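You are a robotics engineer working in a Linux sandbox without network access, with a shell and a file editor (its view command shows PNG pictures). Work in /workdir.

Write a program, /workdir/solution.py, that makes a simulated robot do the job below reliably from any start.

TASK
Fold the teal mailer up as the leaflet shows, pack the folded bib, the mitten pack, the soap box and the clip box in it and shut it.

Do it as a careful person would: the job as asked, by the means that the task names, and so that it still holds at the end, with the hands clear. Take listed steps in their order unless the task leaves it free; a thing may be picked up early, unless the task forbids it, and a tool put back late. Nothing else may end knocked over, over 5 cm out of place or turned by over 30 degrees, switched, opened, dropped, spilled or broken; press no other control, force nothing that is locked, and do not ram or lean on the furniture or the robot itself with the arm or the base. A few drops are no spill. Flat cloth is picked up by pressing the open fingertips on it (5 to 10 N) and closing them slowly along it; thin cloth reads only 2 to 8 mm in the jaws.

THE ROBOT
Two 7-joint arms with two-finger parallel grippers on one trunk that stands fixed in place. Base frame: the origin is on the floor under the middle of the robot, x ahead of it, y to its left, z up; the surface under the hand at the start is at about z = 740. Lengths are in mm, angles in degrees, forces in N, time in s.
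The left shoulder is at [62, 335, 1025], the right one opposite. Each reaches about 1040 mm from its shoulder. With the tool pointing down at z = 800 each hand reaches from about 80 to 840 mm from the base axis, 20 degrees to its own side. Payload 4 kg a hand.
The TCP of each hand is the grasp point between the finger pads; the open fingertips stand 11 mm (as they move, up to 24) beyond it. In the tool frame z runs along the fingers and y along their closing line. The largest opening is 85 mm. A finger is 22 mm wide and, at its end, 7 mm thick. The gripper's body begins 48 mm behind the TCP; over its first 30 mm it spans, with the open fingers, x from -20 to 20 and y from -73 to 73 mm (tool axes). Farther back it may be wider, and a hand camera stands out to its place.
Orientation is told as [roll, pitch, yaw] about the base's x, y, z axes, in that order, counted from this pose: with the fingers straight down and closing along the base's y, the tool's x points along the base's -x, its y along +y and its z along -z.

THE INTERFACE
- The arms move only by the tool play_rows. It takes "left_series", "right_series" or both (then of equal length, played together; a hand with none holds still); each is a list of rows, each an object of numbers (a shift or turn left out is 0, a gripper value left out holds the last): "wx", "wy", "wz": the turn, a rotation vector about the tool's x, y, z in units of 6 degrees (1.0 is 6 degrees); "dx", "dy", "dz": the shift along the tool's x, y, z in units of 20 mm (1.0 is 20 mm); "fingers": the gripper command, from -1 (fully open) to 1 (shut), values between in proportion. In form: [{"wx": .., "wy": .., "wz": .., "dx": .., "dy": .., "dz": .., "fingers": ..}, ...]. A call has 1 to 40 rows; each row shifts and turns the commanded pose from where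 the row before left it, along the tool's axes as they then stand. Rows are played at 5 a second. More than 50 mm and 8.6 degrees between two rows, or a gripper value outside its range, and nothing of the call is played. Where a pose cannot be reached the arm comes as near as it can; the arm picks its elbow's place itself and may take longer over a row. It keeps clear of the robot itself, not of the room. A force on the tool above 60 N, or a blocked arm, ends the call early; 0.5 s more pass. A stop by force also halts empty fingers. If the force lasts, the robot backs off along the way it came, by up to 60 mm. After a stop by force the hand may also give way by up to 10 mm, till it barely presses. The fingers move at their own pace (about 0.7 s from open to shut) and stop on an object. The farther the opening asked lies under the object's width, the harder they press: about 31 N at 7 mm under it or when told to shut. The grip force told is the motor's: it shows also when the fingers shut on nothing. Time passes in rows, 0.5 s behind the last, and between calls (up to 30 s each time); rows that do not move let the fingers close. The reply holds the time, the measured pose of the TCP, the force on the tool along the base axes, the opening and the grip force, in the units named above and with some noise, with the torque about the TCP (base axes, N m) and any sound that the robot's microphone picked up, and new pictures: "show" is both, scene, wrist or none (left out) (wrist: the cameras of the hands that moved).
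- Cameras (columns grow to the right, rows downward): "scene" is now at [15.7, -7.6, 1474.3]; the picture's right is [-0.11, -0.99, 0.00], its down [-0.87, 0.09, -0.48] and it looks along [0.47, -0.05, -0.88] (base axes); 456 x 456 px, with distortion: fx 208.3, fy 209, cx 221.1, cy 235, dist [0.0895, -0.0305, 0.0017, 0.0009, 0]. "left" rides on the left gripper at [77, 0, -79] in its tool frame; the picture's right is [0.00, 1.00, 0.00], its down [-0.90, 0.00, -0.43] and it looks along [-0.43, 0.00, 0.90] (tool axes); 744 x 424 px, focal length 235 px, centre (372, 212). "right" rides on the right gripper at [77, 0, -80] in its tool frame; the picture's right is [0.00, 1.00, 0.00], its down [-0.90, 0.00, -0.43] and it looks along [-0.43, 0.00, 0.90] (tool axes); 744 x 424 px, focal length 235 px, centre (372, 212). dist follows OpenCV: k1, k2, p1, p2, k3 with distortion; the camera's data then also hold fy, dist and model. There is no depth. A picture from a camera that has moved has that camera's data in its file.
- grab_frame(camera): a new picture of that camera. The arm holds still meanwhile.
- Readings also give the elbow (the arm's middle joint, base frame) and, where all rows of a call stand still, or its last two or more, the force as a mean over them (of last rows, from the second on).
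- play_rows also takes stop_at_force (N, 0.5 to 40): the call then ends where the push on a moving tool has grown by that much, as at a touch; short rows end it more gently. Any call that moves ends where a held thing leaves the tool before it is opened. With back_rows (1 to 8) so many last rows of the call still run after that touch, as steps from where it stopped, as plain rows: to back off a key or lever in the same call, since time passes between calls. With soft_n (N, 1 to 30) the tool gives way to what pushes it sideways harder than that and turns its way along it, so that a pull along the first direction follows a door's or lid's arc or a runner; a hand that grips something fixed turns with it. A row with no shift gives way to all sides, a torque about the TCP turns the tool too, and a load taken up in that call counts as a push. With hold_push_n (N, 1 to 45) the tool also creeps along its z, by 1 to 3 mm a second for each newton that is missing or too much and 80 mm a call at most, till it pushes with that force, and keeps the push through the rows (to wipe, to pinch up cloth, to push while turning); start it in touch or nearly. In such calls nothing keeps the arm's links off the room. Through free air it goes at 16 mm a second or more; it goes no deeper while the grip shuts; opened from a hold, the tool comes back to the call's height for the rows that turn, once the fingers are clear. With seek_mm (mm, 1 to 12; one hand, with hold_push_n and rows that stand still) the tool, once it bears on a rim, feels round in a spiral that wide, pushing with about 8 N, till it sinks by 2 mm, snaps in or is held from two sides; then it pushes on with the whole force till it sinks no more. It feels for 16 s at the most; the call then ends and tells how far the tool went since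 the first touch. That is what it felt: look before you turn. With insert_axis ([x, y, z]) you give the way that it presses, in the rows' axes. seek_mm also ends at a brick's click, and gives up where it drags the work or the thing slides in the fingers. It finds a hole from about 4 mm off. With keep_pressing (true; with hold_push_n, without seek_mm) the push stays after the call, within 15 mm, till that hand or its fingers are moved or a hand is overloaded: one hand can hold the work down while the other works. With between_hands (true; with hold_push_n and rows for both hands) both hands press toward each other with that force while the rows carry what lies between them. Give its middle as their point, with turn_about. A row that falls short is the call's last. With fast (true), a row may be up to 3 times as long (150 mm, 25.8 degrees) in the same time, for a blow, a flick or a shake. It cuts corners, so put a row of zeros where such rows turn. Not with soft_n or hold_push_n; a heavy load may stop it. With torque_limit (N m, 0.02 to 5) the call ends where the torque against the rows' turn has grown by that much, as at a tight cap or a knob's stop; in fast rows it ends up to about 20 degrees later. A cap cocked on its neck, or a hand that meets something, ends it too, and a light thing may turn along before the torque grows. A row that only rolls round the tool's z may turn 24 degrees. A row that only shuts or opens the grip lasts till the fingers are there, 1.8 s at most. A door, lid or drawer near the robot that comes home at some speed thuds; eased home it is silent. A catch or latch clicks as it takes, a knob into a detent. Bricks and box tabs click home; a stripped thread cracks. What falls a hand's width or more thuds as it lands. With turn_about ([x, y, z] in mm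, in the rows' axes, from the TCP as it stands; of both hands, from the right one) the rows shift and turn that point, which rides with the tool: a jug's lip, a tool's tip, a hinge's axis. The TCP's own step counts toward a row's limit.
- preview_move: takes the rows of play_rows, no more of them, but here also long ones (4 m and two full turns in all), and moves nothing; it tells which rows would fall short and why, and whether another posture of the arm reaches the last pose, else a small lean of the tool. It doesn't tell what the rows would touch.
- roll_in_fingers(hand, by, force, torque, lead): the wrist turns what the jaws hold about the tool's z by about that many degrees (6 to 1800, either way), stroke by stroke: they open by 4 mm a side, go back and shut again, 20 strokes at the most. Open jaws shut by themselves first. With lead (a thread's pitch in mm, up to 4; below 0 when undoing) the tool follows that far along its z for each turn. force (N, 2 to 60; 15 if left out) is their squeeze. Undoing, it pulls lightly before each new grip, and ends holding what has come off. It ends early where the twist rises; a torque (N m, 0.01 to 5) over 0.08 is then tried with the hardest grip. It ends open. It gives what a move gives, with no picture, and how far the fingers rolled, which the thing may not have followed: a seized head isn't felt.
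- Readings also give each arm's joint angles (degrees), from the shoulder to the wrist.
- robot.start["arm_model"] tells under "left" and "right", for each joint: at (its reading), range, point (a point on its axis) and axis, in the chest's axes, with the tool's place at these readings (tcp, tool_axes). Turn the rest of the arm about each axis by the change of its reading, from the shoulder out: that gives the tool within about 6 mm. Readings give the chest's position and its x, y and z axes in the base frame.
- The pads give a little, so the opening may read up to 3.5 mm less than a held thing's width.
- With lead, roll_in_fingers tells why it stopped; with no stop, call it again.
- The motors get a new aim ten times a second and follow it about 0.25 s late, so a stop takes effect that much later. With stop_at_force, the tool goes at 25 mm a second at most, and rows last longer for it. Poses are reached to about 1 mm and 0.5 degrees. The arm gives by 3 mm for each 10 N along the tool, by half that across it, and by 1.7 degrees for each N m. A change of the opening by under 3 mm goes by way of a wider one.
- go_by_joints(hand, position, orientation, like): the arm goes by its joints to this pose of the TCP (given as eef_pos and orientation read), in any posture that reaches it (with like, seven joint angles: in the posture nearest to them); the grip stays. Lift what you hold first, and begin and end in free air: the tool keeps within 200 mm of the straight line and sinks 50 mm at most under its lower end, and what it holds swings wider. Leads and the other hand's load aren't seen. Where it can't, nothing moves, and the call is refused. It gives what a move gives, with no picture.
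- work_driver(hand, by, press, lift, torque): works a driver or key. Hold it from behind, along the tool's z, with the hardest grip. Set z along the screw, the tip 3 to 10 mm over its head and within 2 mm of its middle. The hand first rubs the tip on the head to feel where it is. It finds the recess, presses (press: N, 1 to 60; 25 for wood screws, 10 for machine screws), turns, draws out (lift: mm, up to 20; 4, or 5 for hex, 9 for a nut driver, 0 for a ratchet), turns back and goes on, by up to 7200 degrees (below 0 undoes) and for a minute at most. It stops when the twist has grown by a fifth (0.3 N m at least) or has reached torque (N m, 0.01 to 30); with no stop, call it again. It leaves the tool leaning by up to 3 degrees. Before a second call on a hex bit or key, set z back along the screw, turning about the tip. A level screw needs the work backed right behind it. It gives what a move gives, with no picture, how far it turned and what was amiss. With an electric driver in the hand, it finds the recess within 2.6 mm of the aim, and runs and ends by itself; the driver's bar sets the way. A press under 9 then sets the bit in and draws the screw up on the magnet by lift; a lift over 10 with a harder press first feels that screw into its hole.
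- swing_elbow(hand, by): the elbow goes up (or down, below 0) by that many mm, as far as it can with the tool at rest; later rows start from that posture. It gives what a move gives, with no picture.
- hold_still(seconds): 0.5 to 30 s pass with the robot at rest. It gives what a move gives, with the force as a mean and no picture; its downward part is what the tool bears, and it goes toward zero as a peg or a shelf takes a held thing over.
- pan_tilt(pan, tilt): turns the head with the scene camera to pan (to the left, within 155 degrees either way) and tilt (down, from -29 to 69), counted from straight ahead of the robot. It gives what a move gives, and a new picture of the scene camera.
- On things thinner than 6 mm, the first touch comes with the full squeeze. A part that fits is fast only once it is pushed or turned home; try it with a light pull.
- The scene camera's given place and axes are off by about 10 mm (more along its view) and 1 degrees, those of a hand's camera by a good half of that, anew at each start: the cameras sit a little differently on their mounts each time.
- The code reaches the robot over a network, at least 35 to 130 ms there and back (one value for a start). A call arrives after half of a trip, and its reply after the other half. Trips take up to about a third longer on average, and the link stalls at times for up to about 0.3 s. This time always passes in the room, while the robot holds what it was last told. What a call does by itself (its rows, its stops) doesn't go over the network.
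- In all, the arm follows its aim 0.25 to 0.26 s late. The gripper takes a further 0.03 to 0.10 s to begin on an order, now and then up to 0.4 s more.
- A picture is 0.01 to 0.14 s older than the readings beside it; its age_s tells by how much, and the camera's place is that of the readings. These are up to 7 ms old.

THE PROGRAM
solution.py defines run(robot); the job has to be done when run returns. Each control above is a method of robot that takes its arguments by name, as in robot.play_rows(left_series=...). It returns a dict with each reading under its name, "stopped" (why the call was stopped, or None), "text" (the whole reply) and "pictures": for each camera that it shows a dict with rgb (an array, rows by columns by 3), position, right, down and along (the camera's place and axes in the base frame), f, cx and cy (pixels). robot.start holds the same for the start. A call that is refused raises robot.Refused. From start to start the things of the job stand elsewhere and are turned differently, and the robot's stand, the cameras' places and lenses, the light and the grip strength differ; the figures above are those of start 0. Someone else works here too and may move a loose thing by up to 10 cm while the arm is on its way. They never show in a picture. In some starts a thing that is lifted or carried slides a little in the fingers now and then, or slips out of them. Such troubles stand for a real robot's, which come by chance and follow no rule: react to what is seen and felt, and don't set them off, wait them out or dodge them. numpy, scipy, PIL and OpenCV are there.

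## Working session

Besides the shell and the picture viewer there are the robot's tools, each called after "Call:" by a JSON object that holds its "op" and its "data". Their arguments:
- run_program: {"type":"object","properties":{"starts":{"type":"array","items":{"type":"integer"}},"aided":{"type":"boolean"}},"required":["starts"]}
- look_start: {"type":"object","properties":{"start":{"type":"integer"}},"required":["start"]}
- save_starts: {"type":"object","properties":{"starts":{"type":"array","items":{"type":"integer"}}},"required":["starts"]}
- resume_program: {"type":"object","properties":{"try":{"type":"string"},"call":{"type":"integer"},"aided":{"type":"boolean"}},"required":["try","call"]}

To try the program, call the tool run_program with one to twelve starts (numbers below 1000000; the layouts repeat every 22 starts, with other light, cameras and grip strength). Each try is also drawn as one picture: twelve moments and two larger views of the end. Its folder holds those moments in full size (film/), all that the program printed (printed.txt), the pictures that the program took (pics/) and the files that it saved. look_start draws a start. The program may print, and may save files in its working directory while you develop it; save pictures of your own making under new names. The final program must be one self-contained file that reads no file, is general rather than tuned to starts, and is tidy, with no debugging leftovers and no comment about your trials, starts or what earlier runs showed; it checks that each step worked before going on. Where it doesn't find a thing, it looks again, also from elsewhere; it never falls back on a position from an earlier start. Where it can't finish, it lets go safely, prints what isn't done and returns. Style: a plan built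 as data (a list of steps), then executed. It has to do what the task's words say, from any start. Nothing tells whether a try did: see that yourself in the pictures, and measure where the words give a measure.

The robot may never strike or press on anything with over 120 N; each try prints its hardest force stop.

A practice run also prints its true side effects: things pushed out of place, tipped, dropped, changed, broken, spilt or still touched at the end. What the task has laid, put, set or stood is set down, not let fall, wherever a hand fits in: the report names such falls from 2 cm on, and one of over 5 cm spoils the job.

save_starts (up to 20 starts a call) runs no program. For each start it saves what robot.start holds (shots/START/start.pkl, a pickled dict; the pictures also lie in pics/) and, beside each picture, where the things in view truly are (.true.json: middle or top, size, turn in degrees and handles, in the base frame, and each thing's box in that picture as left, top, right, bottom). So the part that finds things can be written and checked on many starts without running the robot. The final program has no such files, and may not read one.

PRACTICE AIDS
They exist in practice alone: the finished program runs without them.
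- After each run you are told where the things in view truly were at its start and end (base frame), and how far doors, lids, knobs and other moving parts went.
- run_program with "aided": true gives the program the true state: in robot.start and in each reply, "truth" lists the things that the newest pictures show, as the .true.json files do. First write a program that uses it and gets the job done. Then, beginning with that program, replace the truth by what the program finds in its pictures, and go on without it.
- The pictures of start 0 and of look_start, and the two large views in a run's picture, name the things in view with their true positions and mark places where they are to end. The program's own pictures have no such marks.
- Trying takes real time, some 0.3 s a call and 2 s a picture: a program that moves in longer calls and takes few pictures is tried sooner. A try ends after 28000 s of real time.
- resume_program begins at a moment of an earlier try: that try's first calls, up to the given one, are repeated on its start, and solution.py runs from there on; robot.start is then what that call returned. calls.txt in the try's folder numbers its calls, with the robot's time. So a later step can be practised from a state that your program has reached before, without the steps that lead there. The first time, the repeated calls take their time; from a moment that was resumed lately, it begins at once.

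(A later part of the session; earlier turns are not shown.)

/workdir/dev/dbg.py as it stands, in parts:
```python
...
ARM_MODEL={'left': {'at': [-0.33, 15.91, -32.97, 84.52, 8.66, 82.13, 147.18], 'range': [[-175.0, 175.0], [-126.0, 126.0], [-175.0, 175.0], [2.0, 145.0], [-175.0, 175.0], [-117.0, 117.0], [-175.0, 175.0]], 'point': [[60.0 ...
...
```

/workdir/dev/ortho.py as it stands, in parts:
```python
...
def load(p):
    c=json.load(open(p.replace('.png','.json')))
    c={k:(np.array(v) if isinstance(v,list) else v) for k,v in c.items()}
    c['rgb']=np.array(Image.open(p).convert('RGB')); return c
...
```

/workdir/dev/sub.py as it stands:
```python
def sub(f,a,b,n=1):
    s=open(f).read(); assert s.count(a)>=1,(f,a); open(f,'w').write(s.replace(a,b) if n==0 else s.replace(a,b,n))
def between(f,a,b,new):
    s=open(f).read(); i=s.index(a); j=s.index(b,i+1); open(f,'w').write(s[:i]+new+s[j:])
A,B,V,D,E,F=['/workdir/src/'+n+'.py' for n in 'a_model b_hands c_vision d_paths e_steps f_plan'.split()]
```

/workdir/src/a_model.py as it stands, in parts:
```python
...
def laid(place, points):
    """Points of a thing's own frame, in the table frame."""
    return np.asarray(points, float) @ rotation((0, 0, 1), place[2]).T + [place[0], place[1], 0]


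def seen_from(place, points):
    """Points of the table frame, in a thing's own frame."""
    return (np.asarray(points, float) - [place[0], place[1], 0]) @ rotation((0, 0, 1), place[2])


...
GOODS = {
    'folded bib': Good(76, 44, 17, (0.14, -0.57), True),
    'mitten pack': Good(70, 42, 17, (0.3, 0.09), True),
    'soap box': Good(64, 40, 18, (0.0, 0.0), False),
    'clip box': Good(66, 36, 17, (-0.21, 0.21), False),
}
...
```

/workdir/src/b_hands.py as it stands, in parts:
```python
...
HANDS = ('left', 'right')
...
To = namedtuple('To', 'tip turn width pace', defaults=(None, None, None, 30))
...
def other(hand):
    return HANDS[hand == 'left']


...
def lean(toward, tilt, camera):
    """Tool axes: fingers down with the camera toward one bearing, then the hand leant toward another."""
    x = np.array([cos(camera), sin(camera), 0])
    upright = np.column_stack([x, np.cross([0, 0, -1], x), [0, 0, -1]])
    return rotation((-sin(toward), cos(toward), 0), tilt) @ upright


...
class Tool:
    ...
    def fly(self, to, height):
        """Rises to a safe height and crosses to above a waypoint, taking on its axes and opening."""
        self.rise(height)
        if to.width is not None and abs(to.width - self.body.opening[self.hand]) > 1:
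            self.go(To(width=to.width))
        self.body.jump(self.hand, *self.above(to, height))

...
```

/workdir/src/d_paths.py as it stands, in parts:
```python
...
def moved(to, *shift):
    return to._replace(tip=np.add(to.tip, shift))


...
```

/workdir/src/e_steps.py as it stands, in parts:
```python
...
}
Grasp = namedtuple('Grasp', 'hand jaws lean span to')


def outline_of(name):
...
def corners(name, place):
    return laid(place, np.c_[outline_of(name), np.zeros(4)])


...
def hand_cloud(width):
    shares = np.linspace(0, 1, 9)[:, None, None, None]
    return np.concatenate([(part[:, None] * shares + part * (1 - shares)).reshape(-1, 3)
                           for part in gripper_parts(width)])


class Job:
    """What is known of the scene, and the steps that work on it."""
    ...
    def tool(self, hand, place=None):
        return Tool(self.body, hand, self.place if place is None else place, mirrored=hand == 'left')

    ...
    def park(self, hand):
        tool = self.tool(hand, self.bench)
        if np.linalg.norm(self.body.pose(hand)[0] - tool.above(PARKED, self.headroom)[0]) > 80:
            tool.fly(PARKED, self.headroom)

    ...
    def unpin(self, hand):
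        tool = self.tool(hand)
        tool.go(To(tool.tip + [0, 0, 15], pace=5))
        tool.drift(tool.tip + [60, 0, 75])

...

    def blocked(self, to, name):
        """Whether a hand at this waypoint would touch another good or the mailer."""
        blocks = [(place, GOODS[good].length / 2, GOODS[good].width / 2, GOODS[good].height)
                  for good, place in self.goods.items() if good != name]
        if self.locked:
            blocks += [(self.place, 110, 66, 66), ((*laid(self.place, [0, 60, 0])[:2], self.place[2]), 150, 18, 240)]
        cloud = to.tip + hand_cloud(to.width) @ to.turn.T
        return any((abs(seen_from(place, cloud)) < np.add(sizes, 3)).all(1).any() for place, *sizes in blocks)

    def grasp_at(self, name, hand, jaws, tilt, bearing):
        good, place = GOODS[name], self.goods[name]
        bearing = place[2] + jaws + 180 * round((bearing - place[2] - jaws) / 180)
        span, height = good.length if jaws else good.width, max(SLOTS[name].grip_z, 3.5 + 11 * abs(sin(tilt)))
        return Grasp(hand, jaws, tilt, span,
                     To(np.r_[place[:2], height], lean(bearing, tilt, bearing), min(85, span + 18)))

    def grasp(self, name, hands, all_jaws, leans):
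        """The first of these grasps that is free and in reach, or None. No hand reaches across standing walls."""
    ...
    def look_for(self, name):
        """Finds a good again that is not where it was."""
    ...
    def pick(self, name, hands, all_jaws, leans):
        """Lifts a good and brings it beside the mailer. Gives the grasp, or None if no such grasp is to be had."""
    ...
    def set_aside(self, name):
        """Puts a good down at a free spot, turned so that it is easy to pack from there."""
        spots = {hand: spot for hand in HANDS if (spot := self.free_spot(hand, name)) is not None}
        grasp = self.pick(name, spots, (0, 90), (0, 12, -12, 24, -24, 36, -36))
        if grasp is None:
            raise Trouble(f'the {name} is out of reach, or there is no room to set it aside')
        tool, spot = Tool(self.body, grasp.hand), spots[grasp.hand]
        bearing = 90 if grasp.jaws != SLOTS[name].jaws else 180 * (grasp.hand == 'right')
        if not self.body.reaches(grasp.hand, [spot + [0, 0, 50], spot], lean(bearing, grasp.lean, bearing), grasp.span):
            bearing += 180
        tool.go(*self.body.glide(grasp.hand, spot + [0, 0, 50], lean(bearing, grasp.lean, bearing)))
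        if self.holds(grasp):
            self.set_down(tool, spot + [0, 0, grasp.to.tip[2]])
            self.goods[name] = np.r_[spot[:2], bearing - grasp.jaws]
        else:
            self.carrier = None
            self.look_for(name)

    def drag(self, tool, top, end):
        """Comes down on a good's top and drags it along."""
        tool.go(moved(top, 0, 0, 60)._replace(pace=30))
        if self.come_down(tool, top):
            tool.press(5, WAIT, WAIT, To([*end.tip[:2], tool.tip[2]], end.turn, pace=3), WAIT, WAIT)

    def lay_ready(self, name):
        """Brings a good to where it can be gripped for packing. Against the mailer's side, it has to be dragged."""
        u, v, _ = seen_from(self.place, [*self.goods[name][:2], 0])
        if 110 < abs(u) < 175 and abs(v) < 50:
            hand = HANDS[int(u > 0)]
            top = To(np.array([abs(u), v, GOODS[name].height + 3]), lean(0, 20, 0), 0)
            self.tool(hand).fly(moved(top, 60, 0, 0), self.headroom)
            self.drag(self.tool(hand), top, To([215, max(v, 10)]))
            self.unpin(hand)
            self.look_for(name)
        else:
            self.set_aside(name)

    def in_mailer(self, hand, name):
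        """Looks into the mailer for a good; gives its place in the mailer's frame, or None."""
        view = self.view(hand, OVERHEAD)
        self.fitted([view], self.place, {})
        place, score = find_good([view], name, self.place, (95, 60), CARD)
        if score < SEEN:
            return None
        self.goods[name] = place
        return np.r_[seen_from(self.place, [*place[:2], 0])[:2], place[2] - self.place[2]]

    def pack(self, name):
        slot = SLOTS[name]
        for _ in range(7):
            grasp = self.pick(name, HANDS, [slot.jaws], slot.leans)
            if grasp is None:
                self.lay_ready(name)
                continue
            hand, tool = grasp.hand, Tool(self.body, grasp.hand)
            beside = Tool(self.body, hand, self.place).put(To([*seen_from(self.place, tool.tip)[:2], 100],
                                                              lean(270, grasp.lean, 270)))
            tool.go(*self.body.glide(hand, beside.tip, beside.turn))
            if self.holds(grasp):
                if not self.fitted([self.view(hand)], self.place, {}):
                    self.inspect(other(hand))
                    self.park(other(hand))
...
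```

```bash
cd /workdir; python - <<'P'
exec(open('dev/sub.py').read())
between(E,"    def blocked(self","    def grasp_at",'''    def blocked(self, to, name):
        """Whether a hand at this waypoint would touch another good, the mailer's tray or its lid."""
        blocks = [(place, (0, 0, 0), np.divide(GOODS[good][:3], (2, 2, 1)))
                  for good, place in self.goods.items() if good != name]
        if self.locked:
            blocks += [(self.place, (0, 0, 0), (110, 66, 66)), (self.place, (0, 60, 155), (150, 18, 85))]
        cloud = to.tip + hand_cloud(to.width) @ to.turn.T
        return any((abs(seen_from(place, cloud) - middle) < np.add(sizes, 3)).all(1).any()
                   for place, middle, sizes in blocks)

''')
between(E,"    def lay_ready(self","    def in_mailer",'''    def drag_clear(self, name):
        """Drags a good away from the mailer's side for as long as the jaws do not fit round it there."""
        for _ in range(6):
            u, v, _ = seen_from(self.place, [*self.goods[name][:2], 0])
            if abs(u) > 200 or abs(v) > 50 or self.grasp(name, HANDS, *ANY_GRASP):
                return
            hand = HANDS[int(u > 0)]
            top = To(np.array([max(123, abs(u) - 10), v, GOODS[name].height + 3]), lean(0, 20, 0), 0)
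            self.park(other(hand))
            self.tool(hand).fly(moved(top, 60, 0, 0), self.headroom)
            self.drag(self.tool(hand), top, moved(top, 60, 0, 0))
            self.unpin(hand)
            self.look_for(name)

''')
sub(E,"                self.lay_ready(name)\n","                self.drag_clear(name)\n                self.set_aside(name)\n")
sub(E,"self.pick(name, spots, (0, 90), (0, 12, -12, 24, -24, 36, -36))","self.pick(name, spots, *ANY_GRASP)")
sub(E,"Grasp = namedtuple('Grasp', 'hand jaws lean span to')\n","Grasp = namedtuple('Grasp', 'hand jaws lean span to')\nANY_GRASP = (0, 90), (0, 12, -12, 24, -24, 36, -36)\n")
P
cat > dev/nearwall.py <<'P'
import glob,pickle
exec(''.join(open(f).read() for f in sorted(glob.glob('/workdir/src/*.py')))+open('/workdir/dev/dbg.py').read())
d=pickle.load(open('/workdir/runs/085_start111/s18.pkl','rb'))
v=pickle.load(open(sorted(glob.glob('/workdir/runs/085_start111/v*.pkl'))[-1],'rb'))
class R: start={**v['reading']}
R.start.setdefault('arm_model',ARM_MODEL)
job=Job(R); job.__dict__.update(d['job']); job.body.__dict__.update(d['body'])
for name in ('folded bib','clip box'):
  for vv in (-25,-5):
    for gap in (0,8,16,30):
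        row=[]
        for a in range(0,180,15):
            u=106.5+gap+np.ptp(corners(name,(0,0,a))[:,0])/2
            job.goods={name:np.r_[laid(job.place,[-u,vv,0])[:2],job.place[2]+a]}
            g=job.grasp(name,HANDS,*ANY_GRASP)
            row.append('   --  ' if g is None else f'{g.jaws:2d}/{g.lean:+3d} ')
        print(name,vv,f'{gap:2d}',''.join(row))
P
python dev/nearwall.py
```

```text
folded bib -25  0  0/+36  0/+12  0/+12  0/+36    --     --     --  90/+24    --     --     --     --  
folded bib -25  8  0/+24  0/+12  0/+12  0/+24    --     --  90/+36 90/+12 90/+12 90/+36    --   0/+36 
folded bib -25 16  0/+24  0/ +0  0/ +0  0/+24    --     --  90/+36 90/+12 90/+12 90/+24    --   0/+36 
folded bib -25 30  0/ +0  0/ +0  0/ +0  0/ +0  0/-24 90/+24 90/+24 90/ +0 90/ +0 90/+12  0/+12  0/+12 
folded bib -5  0  0/+36  0/+12  0/+24    --     --     --     --  90/+24    --     --     --     --  
folded bib -5  8  0/+24  0/+12  0/+12  0/+36    --     --  90/+36 90/+24 90/+24    --     --   0/+36 
folded bib -5 16  0/+24  0/+12  0/+12  0/+24    --     --  90/+36 90/+12 90/+12 90/+36    --   0/+36 
folded bib -5 30  0/+12  0/+12  0/+12  0/+12    --  90/+24 90/+24 90/+12 90/+12 90/+12  0/+36  0/+12 
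clip box -25  0  0/+36  0/+12  0/+24    --     --     --     --     --     --     --     --     --  
clip box -25  8  0/+24  0/+12  0/+12  0/+36    --     --     --  90/+24 90/+36    --     --     --  
clip box -25 16  0/+24  0/ +0  0/+12  0/+24    --     --  90/+36 90/+12 90/+12 90/+24    --   0/+36 
clip box -25 30  0/+12  0/ +0  0/ +0  0/+12    --  90/+36 90/+24 90/ +0 90/ +0 90/+12  0/+36  0/+24 
clip box -5  0  0/+36  0/+24  0/+24    --     --     --     --     --     --     --     --     --  
clip box -5  8  0/+36  0/+12  0/+24  0/+36    --     --     --  90/+24 90/+36    --     --     --  
clip box -5 16  0/+24  0/+12  0/+12  0/+24    --     --  90/+36 90/+12 90/+24 90/+36    --   0/+36 
clip box -5 30  0/+12  0/+12  0/+12  0/+12  0/-36 90/+36 90/+24 90/+12 90/+12 90/+24  0/+36  0/+24 
```

```bash
cd /workdir; cat src/*.py > solution.py; cp solution.py keep/v8.py; awk 'length>120' solution.py; python -m pyflakes solution.py 2>/dev/null; timeout 500 python dev/dry.py 3 | tail -5; cmp solution.py keep/v8.py
```

```text
    rows fly/rise/drift 3 ('GAP', 123) ('GAP', 133)
    rows inspect/view/fly 2 ('GAP', 131) ('GAP', 129)
28 slide the mailer to where the lid is in easy reach [260. 531.  -0.]
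29 let go of the front wall [220. 571.  -0.]
30 shut the lid [220. 571.  -0.]
```

Call:
{"op": "run_program", "data": {"starts": [115,116,117,118,119,120,121,122,123,124,125,126], "aided": false}}

```text
start 115: the program ran to its end; ended at 1566 s after 517 calls; force stops 0; side effects: none; picture: runs/087_start115/film.png
truly, at the start (base frame, mm): teal mailer middle [511.0, 45.0, 741.0], turned -79.0 degrees; folded bib middle [766.0, 286.0, 748.0], turned -63.0 degrees; teal mailer inside top [515.0, 46.0, 743.0], turned -79.0 degrees; mitten pack middle [704.0, 449.0, 748.0], turned -52.0 degrees; soap box middle [754.0, -278.0, 749.0], turned 170.0 degrees; clip box middle [668.0, -199.0, 748.0], turned -65.0 degrees; teal mailer left inner wall middle [472.0, 246.0, 741.0], turned to 0.0 degrees (shut 90.0, open 0.0); teal mailer left back ear middle [576.0, 187.0, 741.0], turned to 0.0 degrees (shut 90.0, open 0.0); teal mailer left wall top middle [478.0, 212.0, 741.0], turned to 0.0 degrees (shut 90.0, open 0.0); teal mailer right inner wall middle [551.0, -155.0, 741.0], turned to 0.0 degrees (shut 90.0, open 0.0); teal mailer right wall top middle [544.0, -121.0, 741.0], turned to 0.0 degrees (shut 90.0, open 0.0); teal mailer left lid wing middle [669.0, 194.0, 741.0], turned to 0.0 degrees (shut 90.0, open 0.0); teal mailer left outer wall middle [485.0, 178.0, 741.0], turned to -0.0 degrees (shut 90.0, open 0.0); teal mailer right outer wall middle [537.0, -87.0, 741.0], turned to -0.0 degrees (shut 90.0, open 0.0); teal mailer right front ear middle [447.0, -97.0, 741.0], turned to -0.0 degrees (shut 90.0, open 0.0); teal mailer right back ear middle [625.0, -62.0, 741.0], turned to 0.0 degrees (shut 90.0, open 0.0)
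truly, at the end (base frame, mm): teal mailer middle [520.0, 59.0, 741.0], turned -90.0 degrees; folded bib middle [527.0, 119.0, 751.0], turned 0.0 degrees; teal mailer inside top [524.0, 59.0, 743.0], turned -90.0 degrees; mitten pack middle [525.0, -2.0, 751.0], turned 180.0 degrees; soap box middle [544.0, 59.0, 752.0], turned 90.0 degrees; clip box middle [501.0, 59.0, 751.0], turned 90.0 degrees; teal mailer left wall top middle [520.0, 159.0, 805.0], turned to 89.3 degrees (shut 90.0, open 0.0); teal mailer right wall top middle [519.0, -41.0, 805.0], turned to 89.4 degrees (shut 90.0, open 0.0); teal mailer left outer wall middle [520.0, 163.0, 773.0], turned to 89.6 degrees (shut 90.0, open 0.0); teal mailer right outer wall middle [519.0, -44.0, 773.0], turned to 89.6 degrees (shut 90.0, open 0.0); teal mailer left lid wing middle [520.0, 149.0, 779.0], turned to 95.4 degrees (shut 90.0, open 0.0); teal mailer right front ear middle [484.0, -41.0, 773.0], turned to 89.5 degrees (shut 90.0, open 0.0); teal mailer right inner wall middle [520.0, -37.0, 774.0], turned to 90.0 degrees (shut 90.0, open 0.0); teal mailer right lid wing middle [520.0, -30.0, 779.0], turned to 95.6 degrees (shut 90.0, open 0.0); teal mailer lid middle [520.0, 59.0, 802.0], turned to 91.0 degrees (shut 90.0, open 0.0); teal mailer back wall middle [580.0, 59.0, 773.0], turned to 91.2 degrees (shut 90.0, open 0.0)
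truly, parts that move: teal mailer left inner wall turns from 90 (shut) to 0 (open) degrees: 0 at the start, 0 to 109.8 on the way, 90 at the end; teal mailer left back ear turns from 90 (shut) to 0 (open) degrees: 0 at the start, -41.2 to 145.9 on the way, 89.5 at the end; teal mailer left wall top turns from 90 (shut) to 0 (open) degrees: 0 at the start, -0.5 to 99.5 on the way, 89.3 at the end; teal mailer right inner wall turns from 90 (shut) to 0 (open) degrees: 0 at the start, 0 to 109.8 on the way, 90 at the end; teal mailer right wall top turns from 90 (shut) to 0 (open) degrees: 0 at the start, 0 to 99.4 on the way, 89.4 at the end; teal mailer left lid wing turns from 90 (shut) to 0 (open) degrees: 0 at the start, 0 to 159.5 on the way, 95.4 at the end; teal mailer left outer wall turns from 90 (shut) to 0 (open) degrees: -0 at the start, -0.4 to 90.4 on the way, 89.6 at the end; teal mailer right outer wall turns from 90 (shut) to 0 (open) degrees: -0 at the start, -0.1 to 90.3 on the way, 89.6 at the end
The mailer is folded, packed and shut.

start 116: the program ran to its end; ended at 1586 s after 504 calls; force stops 0; side effects: none; picture: runs/087_start116/film.png
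truly, at the start (base frame, mm): teal mailer middle [534.0, 91.0, 741.0], turned -103.0 degrees; folded bib middle [658.0, 369.0, 748.0], turned 20.0 degrees; teal mailer inside top [538.0, 90.0, 743.0], turned -103.0 degrees; mitten pack middle [471.0, 342.0, 748.0], turned 137.0 degrees; soap box middle [455.0, -220.0, 749.0], turned -133.0 degrees; clip box middle [757.0, -150.0, 748.0], turned 120.0 degrees; teal mailer left inner wall middle [581.0, 289.0, 741.0], turned to 0.0 degrees (shut 90.0, open 0.0); teal mailer left wall top middle [573.0, 256.0, 741.0], turned to 0.0 degrees (shut 90.0, open 0.0); teal mailer left front ear middle [475.0, 235.0, 741.0], turned to -0.0 degrees (shut 90.0, open 0.0); teal mailer left outer wall middle [565.0, 222.0, 741.0], turned to -0.0 degrees (shut 90.0, open 0.0); teal mailer left back ear middle [651.0, 193.0, 741.0], turned to 0.0 degrees (shut 90.0, open 0.0); teal mailer right inner wall middle [487.0, -108.0, 741.0], turned to 0.0 degrees (shut 90.0, open 0.0); teal mailer right wall top middle [495.0, -75.0, 741.0], turned to 0.0 degrees (shut 90.0, open 0.0); teal mailer right outer wall middle [503.0, -41.0, 741.0], turned to -0.0 degrees (shut 90.0, open 0.0); teal mailer front wall middle [445.0, 112.0, 741.0], turned to 0.0 degrees (shut 90.0, open 0.0); teal mailer right front ear middle [416.0, -12.0, 741.0], turned to -0.0 degrees (shut 90.0, open 0.0)
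truly, at the end (base frame, mm): teal mailer middle [520.0, -8.0, 741.0], turned -93.0 degrees; folded bib middle [526.0, 50.0, 751.0], turned 177.0 degrees; teal mailer inside top [524.0, -9.0, 743.0], turned -93.0 degrees; mitten pack middle [522.0, -69.0, 751.0], turned -3.0 degrees; soap box middle [549.0, -10.0, 752.0], turned -93.0 degrees; clip box middle [501.0, -8.0, 751.0], turned 87.0 degrees; teal mailer left wall top middle [525.0, 92.0, 805.0], turned to 90.3 degrees (shut 90.0, open 0.0); teal mailer right wall top middle [515.0, -109.0, 805.0], turned to 90.1 degrees (shut 90.0, open 0.0); teal mailer left outer wall middle [526.0, 95.0, 773.0], turned to 89.6 degrees (shut 90.0, open 0.0); teal mailer right outer wall middle [515.0, -112.0, 773.0], turned to 89.6 degrees (shut 90.0, open 0.0); teal mailer left lid wing middle [525.0, 84.0, 779.0], turned to 89.0 degrees (shut 90.0, open 0.0); teal mailer left inner wall middle [525.0, 88.0, 773.0], turned to 89.1 degrees (shut 90.0, open 0.0); teal mailer right lid wing middle [516.0, -101.0, 779.0], turned to 89.3 degrees (shut 90.0, open 0.0); teal mailer right front ear middle [480.0, -107.0, 773.0], turned to 89.5 degrees (shut 90.0, open 0.0); teal mailer right inner wall middle [515.0, -105.0, 773.0], turned to 89.2 degrees (shut 90.0, open 0.0); blue plug middle [582.0, -555.0, 746.0], turned -90.0 degrees
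truly, parts that move: teal mailer left inner wall turns from 90 (shut) to 0 (open) degrees: 0 at the start, 0 to 109.9 on the way, 89.1 at the end; teal mailer left wall top turns from 90 (shut) to 0 (open) degrees: 0 at the start, -0.5 to 99.4 on the way, 90.3 at the end; teal mailer left front ear turns from 90 (shut) to 0 (open) degrees: -0 at the start, -0 to 152.7 on the way, 89.7 at the end; teal mailer left outer wall turns from 90 (shut) to 0 (open) degrees: -0 at the start, -0 to 90.4 on the way, 89.6 at the end; teal mailer left back ear turns from 90 (shut) to 0 (open) degrees: 0 at the start, -40.6 to 144.2 on the way, 89.5 at the end; teal mailer right inner wall turns from 90 (shut) to 0 (open) degrees: 0 at the start, 0 to 110.7 on the way, 89.2 at the end; teal mailer right wall top turns from 90 (shut) to 0 (open) degrees: 0 at the start, 0 to 99.3 on the way, 90.1 at the end; teal mailer right outer wall turns from 90 (shut) to 0 (open) degrees: -0 at the start, -0 to 90.3 on the way, 89.6 at the end
The mailer is folded, packed and shut.

start 117: the program ran to its end; ended at 1417 s after 476 calls; force stops 0; side effects: none; picture: runs/087_start117/film.png
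truly, at the start (base frame, mm): teal mailer middle [571.0, -49.0, 741.0], turned -113.0 degrees; folded bib middle [800.0, 93.0, 748.0], turned -18.0 degrees; teal mailer inside top [575.0, -51.0, 743.0], turned -113.0 degrees; mitten pack middle [685.0, 249.0, 748.0], turned -63.0 degrees; soap box middle [561.0, -410.0, 749.0], turned 12.0 degrees; clip box middle [728.0, -416.0, 748.0], turned 45.0 degrees; teal mailer right inner wall middle [492.0, -238.0, 741.0], turned to 0.0 degrees (shut 90.0, open 0.0); teal mailer right wall top middle [506.0, -206.0, 741.0], turned to 0.0 degrees (shut 90.0, open 0.0); teal mailer right back ear middle [606.0, -201.0, 741.0], turned to 0.0 degrees (shut 90.0, open 0.0); teal mailer right outer wall middle [519.0, -174.0, 741.0], turned to -0.0 degrees (shut 90.0, open 0.0); teal mailer left front ear middle [536.0, 103.0, 741.0], turned to -0.0 degrees (shut 90.0, open 0.0); teal mailer front wall middle [486.0, -14.0, 741.0], turned to 0.0 degrees (shut 90.0, open 0.0); teal mailer right lid wing middle [696.0, -226.0, 741.0], turned to 0.0 degrees (shut 90.0, open 0.0); teal mailer right front ear middle [439.0, -131.0, 741.0], turned to -0.0 degrees (shut 90.0, open 0.0); teal mailer left outer wall middle [623.0, 75.0, 741.0], turned to -0.0 degrees (shut 90.0, open 0.0); teal mailer left wall top middle [637.0, 108.0, 741.0], turned to 0.0 degrees (shut 90.0, open 0.0)
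truly, at the end (base frame, mm): teal mailer middle [515.0, -47.0, 741.0], turned -90.0 degrees; folded bib middle [521.0, 13.0, 751.0], turned -1.0 degrees; teal mailer inside top [519.0, -47.0, 743.0], turned -90.0 degrees; mitten pack middle [522.0, -106.0, 751.0], turned -180.0 degrees; soap box middle [543.0, -47.0, 752.0], turned 91.0 degrees; clip box middle [498.0, -46.0, 751.0], turned 90.0 degrees; teal mailer left wall top middle [515.0, 53.0, 805.0], turned to 89.0 degrees (shut 90.0, open 0.0); teal mailer right wall top middle [515.0, -147.0, 805.0], turned to 90.2 degrees (shut 90.0, open 0.0); teal mailer left outer wall middle [515.0, 56.0, 773.0], turned to 89.6 degrees (shut 90.0, open 0.0); teal mailer right outer wall middle [515.0, -151.0, 773.0], turned to 89.6 degrees (shut 90.0, open 0.0); teal mailer left lid wing middle [516.0, 43.0, 779.0], turned to 95.7 degrees (shut 90.0, open 0.0); teal mailer right inner wall middle [515.0, -143.0, 773.0], turned to 89.1 degrees (shut 90.0, open 0.0); teal mailer right lid wing middle [516.0, -137.0, 779.0], turned to 95.6 degrees (shut 90.0, open 0.0); teal mailer right front ear middle [481.0, -147.0, 773.0], turned to 89.5 degrees (shut 90.0, open 0.0); teal mailer lid middle [516.0, -47.0, 802.0], turned to 91.0 degrees (shut 90.0, open 0.0); teal mailer front wall middle [454.0, -47.0, 773.0], turned to 88.0 degrees (shut 90.0, open 0.0)
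truly, parts that move: teal mailer right inner wall turns from 90 (shut) to 0 (open) degrees: 0 at the start, 0 to 109.3 on the way, 89.1 at the end; teal mailer right wall top turns from 90 (shut) to 0 (open) degrees: 0 at the start, 0 to 99.4 on the way, 90.2 at the end; teal mailer right back ear turns from 90 (shut) to 0 (open) degrees: 0 at the start, -52.3 to 152.9 on the way, 89.5 at the end; teal mailer right outer wall turns from 90 (shut) to 0 (open) degrees: -0 at the start, -0.1 to 90.3 on the way, 89.6 at the end; teal mailer left front ear turns from 90 (shut) to 0 (open) degrees: -0 at the start, -0 to 152.3 on the way, 89.5 at the end; teal mailer front wall turns from 90 (shut) to 0 (open) degrees: 0 at the start, 0 to 89.8 on the way, 88 at the end; teal mailer right lid wing turns from 90 (shut) to 0 (open) degrees: 0 at the start, 0 to 160.8 on the way, 95.6 at the end; teal mailer right front ear turns from 90 (shut) to 0 (open) degrees: -0 at the start, -0 to 152.2 on the way, 89.5 at the end
The mailer is folded, packed and shut.

start 118: the program ran to its end; ended at 1453 s after 490 calls; force stops 0; side effects: none; picture: runs/087_start118/film.png
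truly, at the start (base frame, mm): teal mailer middle [610.0, -25.0, 741.0], turned -86.0 degrees; folded bib middle [503.0, 356.0, 748.0], turned -126.0 degrees; teal mailer inside top [614.0, -25.0, 743.0], turned -86.0 degrees; mitten pack middle [809.0, 230.0, 748.0], turned -75.0 degrees; soap box middle [599.0, -396.0, 749.0], turned -94.0 degrees; clip box middle [498.0, -325.0, 748.0], turned -127.0 degrees; teal mailer right front ear middle [528.0, -158.0, 741.0], turned to -0.0 degrees (shut 90.0, open 0.0); teal mailer left inner wall middle [596.0, 178.0, 741.0], turned to 0.0 degrees (shut 90.0, open 0.0); teal mailer right inner wall middle [624.0, -229.0, 741.0], turned to 0.0 degrees (shut 90.0, open 0.0); teal mailer left front ear middle [511.0, 95.0, 741.0], turned to -0.0 degrees (shut 90.0, open 0.0); teal mailer left wall top middle [598.0, 144.0, 741.0], turned to 0.0 degrees (shut 90.0, open 0.0); teal mailer right wall top middle [621.0, -195.0, 741.0], turned to 0.0 degrees (shut 90.0, open 0.0); teal mailer right outer wall middle [619.0, -160.0, 741.0], turned to -0.0 degrees (shut 90.0, open 0.0); teal mailer left outer wall middle [601.0, 109.0, 741.0], turned to -0.0 degrees (shut 90.0, open 0.0); teal mailer front wall middle [518.0, -31.0, 741.0], turned to 0.0 degrees (shut 90.0, open 0.0); teal mailer left back ear middle [692.0, 108.0, 741.0], turned to 0.0 degrees (shut 90.0, open 0.0)
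truly, at the end (base frame, mm): teal mailer middle [521.0, 17.0, 741.0], turned -89.0 degrees; folded bib middle [525.0, 75.0, 751.0], turned -180.0 degrees; teal mailer inside top [525.0, 17.0, 743.0], turned -89.0 degrees; mitten pack middle [532.0, -45.0, 751.0], turned 1.0 degrees; soap box middle [550.0, 17.0, 752.0], turned 91.0 degrees; clip box middle [500.0, 16.0, 751.0], turned -89.0 degrees; teal mailer left wall top middle [520.0, 118.0, 805.0], turned to 90.2 degrees (shut 90.0, open 0.0); teal mailer right wall top middle [522.0, -83.0, 805.0], turned to 89.8 degrees (shut 90.0, open 0.0); teal mailer left outer wall middle [520.0, 121.0, 773.0], turned to 89.6 degrees (shut 90.0, open 0.0); teal mailer right outer wall middle [522.0, -86.0, 773.0], turned to 89.6 degrees (shut 90.0, open 0.0); teal mailer left lid wing middle [521.0, 109.0, 779.0], turned to 90.4 degrees (shut 90.0, open 0.0); teal mailer left inner wall middle [520.0, 114.0, 773.0], turned to 89.1 degrees (shut 90.0, open 0.0); teal mailer right lid wing middle [522.0, -75.0, 779.0], turned to 90.3 degrees (shut 90.0, open 0.0); teal mailer right front ear middle [486.0, -83.0, 774.0], turned to 89.5 degrees (shut 90.0, open 0.0); teal mailer right inner wall middle [522.0, -79.0, 774.0], turned to 89.5 degrees (shut 90.0, open 0.0); teal mailer lid middle [521.0, 17.0, 802.0], turned to 90.9 degrees (shut 90.0, open 0.0)
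truly, parts that move: teal mailer right front ear turns from 90 (shut) to 0 (open) degrees: -0 at the start, -0 to 151.1 on the way, 89.5 at the end; teal mailer left inner wall turns from 90 (shut) to 0 (open) degrees: 0 at the start, 0 to 110.3 on the way, 89.1 at the end; teal mailer right inner wall turns from 90 (shut) to 0 (open) degrees: 0 at the start, 0 to 109.7 on the way, 89.5 at the end; teal mailer left front ear turns from 90 (shut) to 0 (open) degrees: -0 at the start, -0 to 152.4 on the way, 89.6 at the end; teal mailer left wall top turns from 90 (shut) to 0 (open) degrees: 0 at the start, -0.5 to 99.5 on the way, 90.2 at the end; teal mailer right wall top turns from 90 (shut) to 0 (open) degrees: 0 at the start, -0.1 to 99.6 on the way, 89.8 at the end; teal mailer right outer wall turns from 90 (shut) to 0 (open) degrees: -0 at the start, -0 to 90.4 on the way, 89.6 at the end; teal mailer left outer wall turns from 90 (shut) to 0 (open) degrees: -0 at the start, -0.2 to 90.4 on the way, 89.6 at the end
The mailer is folded, packed and shut.

start 119: the program ran to its end; ended at 1526 s after 507 calls; force stops 0; side effects: none; picture: runs/087_start119/film.png
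truly, at the start (base frame, mm): teal mailer middle [573.0, 102.0, 741.0], turned -76.0 degrees; folded bib middle [653.0, 400.0, 748.0], turned 82.0 degrees; teal mailer inside top [576.0, 103.0, 743.0], turned -76.0 degrees; mitten pack middle [759.0, 367.0, 748.0], turned -27.0 degrees; soap box middle [555.0, -213.0, 749.0], turned -55.0 degrees; clip box middle [758.0, -184.0, 748.0], turned 171.0 degrees; teal mailer right front ear middle [516.0, -43.0, 741.0], turned to -0.0 degrees (shut 90.0, open 0.0); teal mailer left inner wall middle [522.0, 300.0, 741.0], turned to 0.0 degrees (shut 90.0, open 0.0); teal mailer left wall top middle [530.0, 267.0, 741.0], turned to 0.0 degrees (shut 90.0, open 0.0); teal mailer right wall top middle [615.0, -62.0, 741.0], turned to 0.0 degrees (shut 90.0, open 0.0); teal mailer left outer wall middle [539.0, 233.0, 741.0], turned to -0.0 degrees (shut 90.0, open 0.0); teal mailer right outer wall middle [606.0, -28.0, 741.0], turned to -0.0 degrees (shut 90.0, open 0.0); teal mailer right inner wall middle [623.0, -95.0, 741.0], turned to 0.0 degrees (shut 90.0, open 0.0); teal mailer front wall middle [484.0, 79.0, 741.0], turned to 0.0 degrees (shut 90.0, open 0.0); teal mailer left back ear middle [629.0, 248.0, 741.0], turned to 0.0 degrees (shut 90.0, open 0.0); teal mailer left front ear middle [453.0, 202.0, 741.0], turned to -0.0 degrees (shut 90.0, open 0.0)
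truly, at the end (base frame, mm): teal mailer middle [519.0, -7.0, 741.0], turned -91.0 degrees; folded bib middle [526.0, 51.0, 751.0], turned -1.0 degrees; teal mailer inside top [523.0, -7.0, 743.0], turned -91.0 degrees; mitten pack middle [529.0, -68.0, 751.0], turned 1.0 degrees; soap box middle [552.0, -9.0, 752.0], turned -91.0 degrees; clip box middle [500.0, -7.0, 751.0], turned 88.0 degrees; teal mailer left wall top middle [521.0, 93.0, 805.0], turned to 89.9 degrees (shut 90.0, open 0.0); teal mailer right wall top middle [516.0, -107.0, 805.0], turned to 89.3 degrees (shut 90.0, open 0.0); teal mailer left outer wall middle [521.0, 96.0, 773.0], turned to 89.6 degrees (shut 90.0, open 0.0); teal mailer right outer wall middle [516.0, -111.0, 773.0], turned to 89.6 degrees (shut 90.0, open 0.0); teal mailer left lid wing middle [521.0, 85.0, 779.0], turned to 90.2 degrees (shut 90.0, open 0.0); teal mailer right lid wing middle [517.0, -100.0, 779.0], turned to 89.1 degrees (shut 90.0, open 0.0); teal mailer right front ear middle [481.0, -107.0, 773.0], turned to 89.5 degrees (shut 90.0, open 0.0); teal mailer right inner wall middle [516.0, -104.0, 774.0], turned to 90.0 degrees (shut 90.0, open 0.0); teal mailer lid middle [519.0, -7.0, 802.0], turned to 91.0 degrees (shut 90.0, open 0.0); blue plug middle [632.0, -555.0, 746.0], turned -90.0 degrees
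truly, parts that move: teal mailer right front ear turns from 90 (shut) to 0 (open) degrees: -0 at the start, -0 to 151.6 on the way, 89.5 at the end; teal mailer left inner wall turns from 90 (shut) to 0 (open) degrees: 0 at the start, 0 to 110 on the way, 89.5 at the end; teal mailer left wall top turns from 90 (shut) to 0 (open) degrees: 0 at the start, -0.5 to 99.4 on the way, 89.9 at the end; teal mailer right wall top turns from 90 (shut) to 0 (open) degrees: 0 at the start, 0 to 99.6 on the way, 89.3 at the end; teal mailer left outer wall turns from 90 (shut) to 0 (open) degrees: -0 at the start, -0.1 to 90.4 on the way, 89.6 at the end; teal mailer right outer wall turns from 90 (shut) to 0 (open) degrees: -0 at the start, -0 to 90.4 on the way, 89.6 at the end; teal mailer right inner wall turns from 90 (shut) to 0 (open) degrees: 0 at the start, 0 to 110.3 on the way, 90 at the end; teal mailer front wall turns from 90 (shut) to 0 (open) degrees: 0 at the start, 0 to 89.9 on the way, 86.4 at the end
The mailer is folded, packed and shut.

start 120: the program ran to its end; ended at 1456 s after 496 calls; force stops 0; side effects: none; picture: runs/087_start120/film.png
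truly, at the start (base frame, mm): teal mailer middle [591.0, -21.0, 741.0], turned -81.0 degrees; folded bib middle [596.0, 281.0, 748.0], turned 155.0 degrees; teal mailer inside top [595.0, -21.0, 743.0], turned -81.0 degrees; mitten pack middle [490.0, 304.0, 748.0], turned 153.0 degrees; soap box middle [655.0, -479.0, 749.0], turned 62.0 degrees; clip box middle [655.0, -354.0, 748.0], turned 122.0 degrees; teal mailer right front ear middle [521.0, -161.0, 741.0], turned to -0.0 degrees (shut 90.0, open 0.0); teal mailer right wall top middle [618.0, -189.0, 741.0], turned to 0.0 degrees (shut 90.0, open 0.0); teal mailer right outer wall middle [612.0, -155.0, 741.0], turned to -0.0 degrees (shut 90.0, open 0.0); teal mailer right inner wall middle [623.0, -223.0, 741.0], turned to 0.0 degrees (shut 90.0, open 0.0); teal mailer front wall middle [501.0, -36.0, 741.0], turned to 0.0 degrees (shut 90.0, open 0.0); teal mailer right back ear middle [701.0, -133.0, 741.0], turned to 0.0 degrees (shut 90.0, open 0.0); teal mailer left front ear middle [482.0, 90.0, 741.0], turned to -0.0 degrees (shut 90.0, open 0.0); teal mailer left outer wall middle [570.0, 112.0, 741.0], turned to -0.0 degrees (shut 90.0, open 0.0); teal mailer left wall top middle [565.0, 146.0, 741.0], turned to 0.0 degrees (shut 90.0, open 0.0); teal mailer left inner wall middle [560.0, 180.0, 741.0], turned to 0.0 degrees (shut 90.0, open 0.0)
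truly, at the end (base frame, mm): teal mailer middle [521.0, -25.0, 741.0], turned -91.0 degrees; folded bib middle [525.0, 36.0, 751.0], turned -1.0 degrees; teal mailer inside top [525.0, -26.0, 743.0], turned -91.0 degrees; mitten pack middle [527.0, -85.0, 751.0], turned -1.0 degrees; soap box middle [549.0, -26.0, 752.0], turned 88.0 degrees; clip box middle [506.0, -25.0, 751.0], turned -92.0 degrees; teal mailer left wall top middle [522.0, 75.0, 805.0], turned to 90.3 degrees (shut 90.0, open 0.0); teal mailer right wall top middle [519.0, -126.0, 805.0], turned to 89.8 degrees (shut 90.0, open 0.0); teal mailer left outer wall middle [523.0, 78.0, 773.0], turned to 89.6 degrees (shut 90.0, open 0.0); teal mailer right outer wall middle [519.0, -129.0, 773.0], turned to 89.6 degrees (shut 90.0, open 0.0); teal mailer left lid wing middle [523.0, 66.0, 779.0], turned to 90.0 degrees (shut 90.0, open 0.0); teal mailer right lid wing middle [519.0, -116.0, 779.0], turned to 94.5 degrees (shut 90.0, open 0.0); teal mailer right front ear middle [484.0, -125.0, 773.0], turned to 89.5 degrees (shut 90.0, open 0.0); teal mailer right inner wall middle [519.0, -122.0, 774.0], turned to 89.6 degrees (shut 90.0, open 0.0); teal mailer right back ear middle [552.0, -126.0, 771.0], turned to 89.5 degrees (shut 90.0, open 0.0); teal mailer lid middle [521.0, -26.0, 802.0], turned to 90.9 degrees (shut 90.0, open 0.0)
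truly, parts that move: teal mailer right front ear turns from 90 (shut) to 0 (open) degrees: -0 at the start, -0 to 150.3 on the way, 89.5 at the end; teal mailer right wall top turns from 90 (shut) to 0 (open) degrees: 0 at the start, 0 to 99.4 on the way, 89.8 at the end; teal mailer right outer wall turns from 90 (shut) to 0 (open) degrees: -0 at the start, -0 to 90.3 on the way, 89.6 at the end; teal mailer right inner wall turns from 90 (shut) to 0 (open) degrees: 0 at the start, 0 to 108.4 on the way, 89.6 at the end; teal mailer front wall turns from 90 (shut) to 0 (open) degrees: 0 at the start, 0 to 89.9 on the way, 87.1 at the end; teal mailer right back ear turns from 90 (shut) to 0 (open) degrees: 0 at the start, -43.8 to 149.5 on the way, 89.5 at the end; teal mailer left front ear turns from 90 (shut) to 0 (open) degrees: -0 at the start, -0 to 150.3 on the way, 89.6 at the end; teal mailer left outer wall turns from 90 (shut) to 0 (open) degrees: -0 at the start, -0.3 to 90.4 on the way, 89.6 at the end
The mailer is folded, packed and shut.

start 121: the program ran to its end; ended at 1614 s after 548 calls; force stops 0; side effects: none; picture: runs/087_start121/film.png
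truly, at the start (base frame, mm): teal mailer middle [586.0, -6.0, 741.0], turned 145.0 degrees; folded bib middle [577.0, 258.0, 748.0], turned 150.0 degrees; teal mailer inside top [584.0, -9.0, 743.0], turned 145.0 degrees; mitten pack middle [724.0, 333.0, 748.0], turned 74.0 degrees; soap box middle [554.0, -338.0, 749.0], turned 98.0 degrees; clip box middle [642.0, -323.0, 748.0], turned 19.0 degrees; teal mailer tuck flap middle [431.0, -225.0, 741.0], turned to -0.0 degrees (shut 90.0, open 0.0); teal mailer left lid wing middle [575.0, -222.0, 741.0], turned to 0.0 degrees (shut 90.0, open 0.0); teal mailer lid middle [481.0, -154.0, 741.0], turned to -0.0 degrees (shut 90.0, open 0.0); teal mailer right front ear middle [535.0, 142.0, 741.0], turned to -0.0 degrees (shut 90.0, open 0.0); teal mailer right inner wall middle [420.0, 112.0, 741.0], turned to -0.0 degrees (shut 90.0, open 0.0); teal mailer right wall top middle [448.0, 93.0, 741.0], turned to -0.0 degrees (shut 90.0, open 0.0); teal mailer right outer wall middle [476.0, 72.0, 741.0], turned to -0.0 degrees (shut 90.0, open 0.0); teal mailer back wall middle [533.0, -81.0, 741.0], turned to -0.0 degrees (shut 90.0, open 0.0); teal mailer left back ear middle [637.0, -153.0, 741.0], turned to 0.0 degrees (shut 90.0, open 0.0); teal mailer right lid wing middle [386.0, -88.0, 741.0], turned to 0.0 degrees (shut 90.0, open 0.0)
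truly, at the end (base frame, mm): teal mailer middle [518.0, 13.0, 741.0], turned -92.0 degrees; folded bib middle [529.0, 70.0, 751.0], turned -3.0 degrees; teal mailer inside top [522.0, 13.0, 743.0], turned -92.0 degrees; mitten pack middle [520.0, -47.0, 751.0], turned -2.0 degrees; soap box middle [549.0, 12.0, 752.0], turned -93.0 degrees; clip box middle [499.0, 14.0, 751.0], turned 87.0 degrees; teal mailer left wall top middle [521.0, 114.0, 804.0], turned to 92.8 degrees (shut 90.0, open 0.0); teal mailer right wall top middle [514.0, -87.0, 805.0], turned to 90.0 degrees (shut 90.0, open 0.0); teal mailer left outer wall middle [521.0, 117.0, 773.0], turned to 89.6 degrees (shut 90.0, open 0.0); teal mailer right outer wall middle [514.0, -90.0, 773.0], turned to 89.6 degrees (shut 90.0, open 0.0); teal mailer left lid wing middle [521.0, 105.0, 779.0], turned to 91.4 degrees (shut 90.0, open 0.0); teal mailer right lid wing middle [515.0, -78.0, 779.0], turned to 92.5 degrees (shut 90.0, open 0.0); teal mailer right front ear middle [480.0, -86.0, 773.0], turned to 89.5 degrees (shut 90.0, open 0.0); teal mailer right inner wall middle [515.0, -83.0, 774.0], turned to 89.4 degrees (shut 90.0, open 0.0); teal mailer lid middle [518.0, 13.0, 802.0], turned to 91.0 degrees (shut 90.0, open 0.0); teal mailer back wall middle [578.0, 11.0, 773.0], turned to 91.2 degrees (shut 90.0, open 0.0)
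truly, parts that move: teal mailer tuck flap turns from 90 (shut) to 0 (open) degrees: -0 at the start, -0 to 97.1 on the way, 88.6 at the end; teal mailer left lid wing turns from 90 (shut) to 0 (open) degrees: 0 at the start, 0 to 154 on the way, 91.4 at the end; teal mailer lid turns from 90 (shut) to 0 (open) degrees: -0 at the start, -5.9 to 91 on the way, 91 at the end; teal mailer right front ear turns from 90 (shut) to 0 (open) degrees: -0 at the start, -0 to 152.8 on the way, 89.5 at the end; teal mailer right inner wall turns from 90 (shut) to 0 (open) degrees: -0 at the start, -0 to 109.9 on the way, 89.4 at the end; teal mailer right wall top turns from 90 (shut) to 0 (open) degrees: -0 at the start, -0 to 99.5 on the way, 90 at the end; teal mailer right outer wall turns from 90 (shut) to 0 (open) degrees: -0 at the start, -0.8 to 90.4 on the way, 89.6 at the end; teal mailer back wall turns from 90 (shut) to 0 (open) degrees: -0 at the start, -0 to 150.6 on the way, 91.2 at the end
The mailer is folded, packed and shut.

start 122: the program ran to its end; ended at 1579 s after 540 calls; force stops 0; side effects: none; picture: runs/087_start122/film.png
truly, at the start (base frame, mm): teal mailer middle [559.0, 204.0, 741.0], turned -146.0 degrees; folded bib middle [683.0, 436.0, 748.0], turned -172.0 degrees; teal mailer inside top [561.0, 201.0, 743.0], turned -146.0 degrees; mitten pack middle [444.0, 435.0, 748.0], turned 61.0 degrees; soap box middle [659.0, -159.0, 749.0], turned 112.0 degrees; clip box middle [465.0, -91.0, 748.0], turned -60.0 degrees; teal mailer right lid wing middle [566.0, -12.0, 741.0], turned to 0.0 degrees (shut 90.0, open 0.0); teal mailer right back ear middle [504.0, 58.0, 741.0], turned to 0.0 degrees (shut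 90.0, open 0.0); teal mailer lid middle [661.0, 53.0, 741.0], turned to -0.0 degrees (shut 90.0, open 0.0); teal mailer tuck flap middle [709.0, -19.0, 741.0], turned to -0.0 degrees (shut 90.0, open 0.0); teal mailer back wall middle [610.0, 128.0, 741.0], turned to -0.0 degrees (shut 90.0, open 0.0); teal mailer right wall top middle [418.0, 109.0, 741.0], turned to -0.0 degrees (shut 90.0, open 0.0); teal mailer right inner wall middle [389.0, 90.0, 741.0], turned to 0.0 degrees (shut 90.0, open 0.0); teal mailer right outer wall middle [447.0, 129.0, 741.0], turned to -0.0 degrees (shut 90.0, open 0.0); teal mailer front wall middle [507.0, 280.0, 741.0], turned to 0.0 degrees (shut 90.0, open 0.0); teal mailer left front ear middle [613.0, 351.0, 741.0], turned to -0.0 degrees (shut 90.0, open 0.0)
truly, at the end (base frame, mm): teal mailer middle [516.0, -5.0, 741.0], turned -90.0 degrees; folded bib middle [525.0, 56.0, 751.0], turned -180.0 degrees; teal mailer inside top [520.0, -5.0, 743.0], turned -90.0 degrees; mitten pack middle [524.0, -64.0, 751.0], turned 1.0 degrees; soap box middle [546.0, -5.0, 752.0], turned 90.0 degrees; clip box middle [497.0, -5.0, 751.0], turned -89.0 degrees; teal mailer left wall top middle [515.0, 95.0, 805.0], turned to 90.2 degrees (shut 90.0, open 0.0); teal mailer right wall top middle [516.0, -106.0, 805.0], turned to 89.3 degrees (shut 90.0, open 0.0); teal mailer left outer wall middle [515.0, 98.0, 773.0], turned to 89.6 degrees (shut 90.0, open 0.0); teal mailer right outer wall middle [516.0, -109.0, 773.0], turned to 89.6 degrees (shut 90.0, open 0.0); teal mailer left lid wing middle [516.0, 84.0, 779.0], turned to 95.1 degrees (shut 90.0, open 0.0); teal mailer left inner wall middle [515.0, 91.0, 773.0], turned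 to 89.1 degrees (shut 90.0, open 0.0); teal mailer right inner wall middle [516.0, -102.0, 774.0], turned to 90.0 degrees (shut 90.0, open 0.0); teal mailer right front ear middle [481.0, -106.0, 773.0], turned to 89.5 degrees (shut 90.0, open 0.0); teal mailer right lid wing middle [517.0, -95.0, 779.0], turned to 95.4 degrees (shut 90.0, open 0.0); blue plug middle [582.0, -505.0, 746.0], turned -90.0 degrees
truly, parts that move: teal mailer right lid wing turns from 90 (shut) to 0 (open) degrees: 0 at the start, 0 to 160.9 on the way, 95.4 at the end; teal mailer right back ear turns from 90 (shut) to 0 (open) degrees: 0 at the start, -44.8 to 152.3 on the way, 89.5 at the end; teal mailer lid turns from 90 (shut) to 0 (open) degrees: -0 at the start, -5.5 to 91 on the way, 91 at the end; teal mailer tuck flap turns from 90 (shut) to 0 (open) degrees: -0 at the start, -0 to 95 on the way, 88.6 at the end; teal mailer back wall turns from 90 (shut) to 0 (open) degrees: -0 at the start, -0 to 152.1 on the way, 91.2 at the end; teal mailer right wall top turns from 90 (shut) to 0 (open) degrees: -0 at the start, -0 to 99.4 on the way, 89.3 at the end; teal mailer right inner wall turns from 90 (shut) to 0 (open) degrees: 0 at the start, 0 to 107.9 on the way, 90 at the end; teal mailer right outer wall turns from 90 (shut) to 0 (open) degrees: -0 at the start, -0 to 90.4 on the way, 89.6 at the end
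The mailer is folded, packed and shut.

start 123: the program ran to its end; ended at 1588 s after 533 calls; force stops 0; side effects: none; picture: runs/087_start123/film.png
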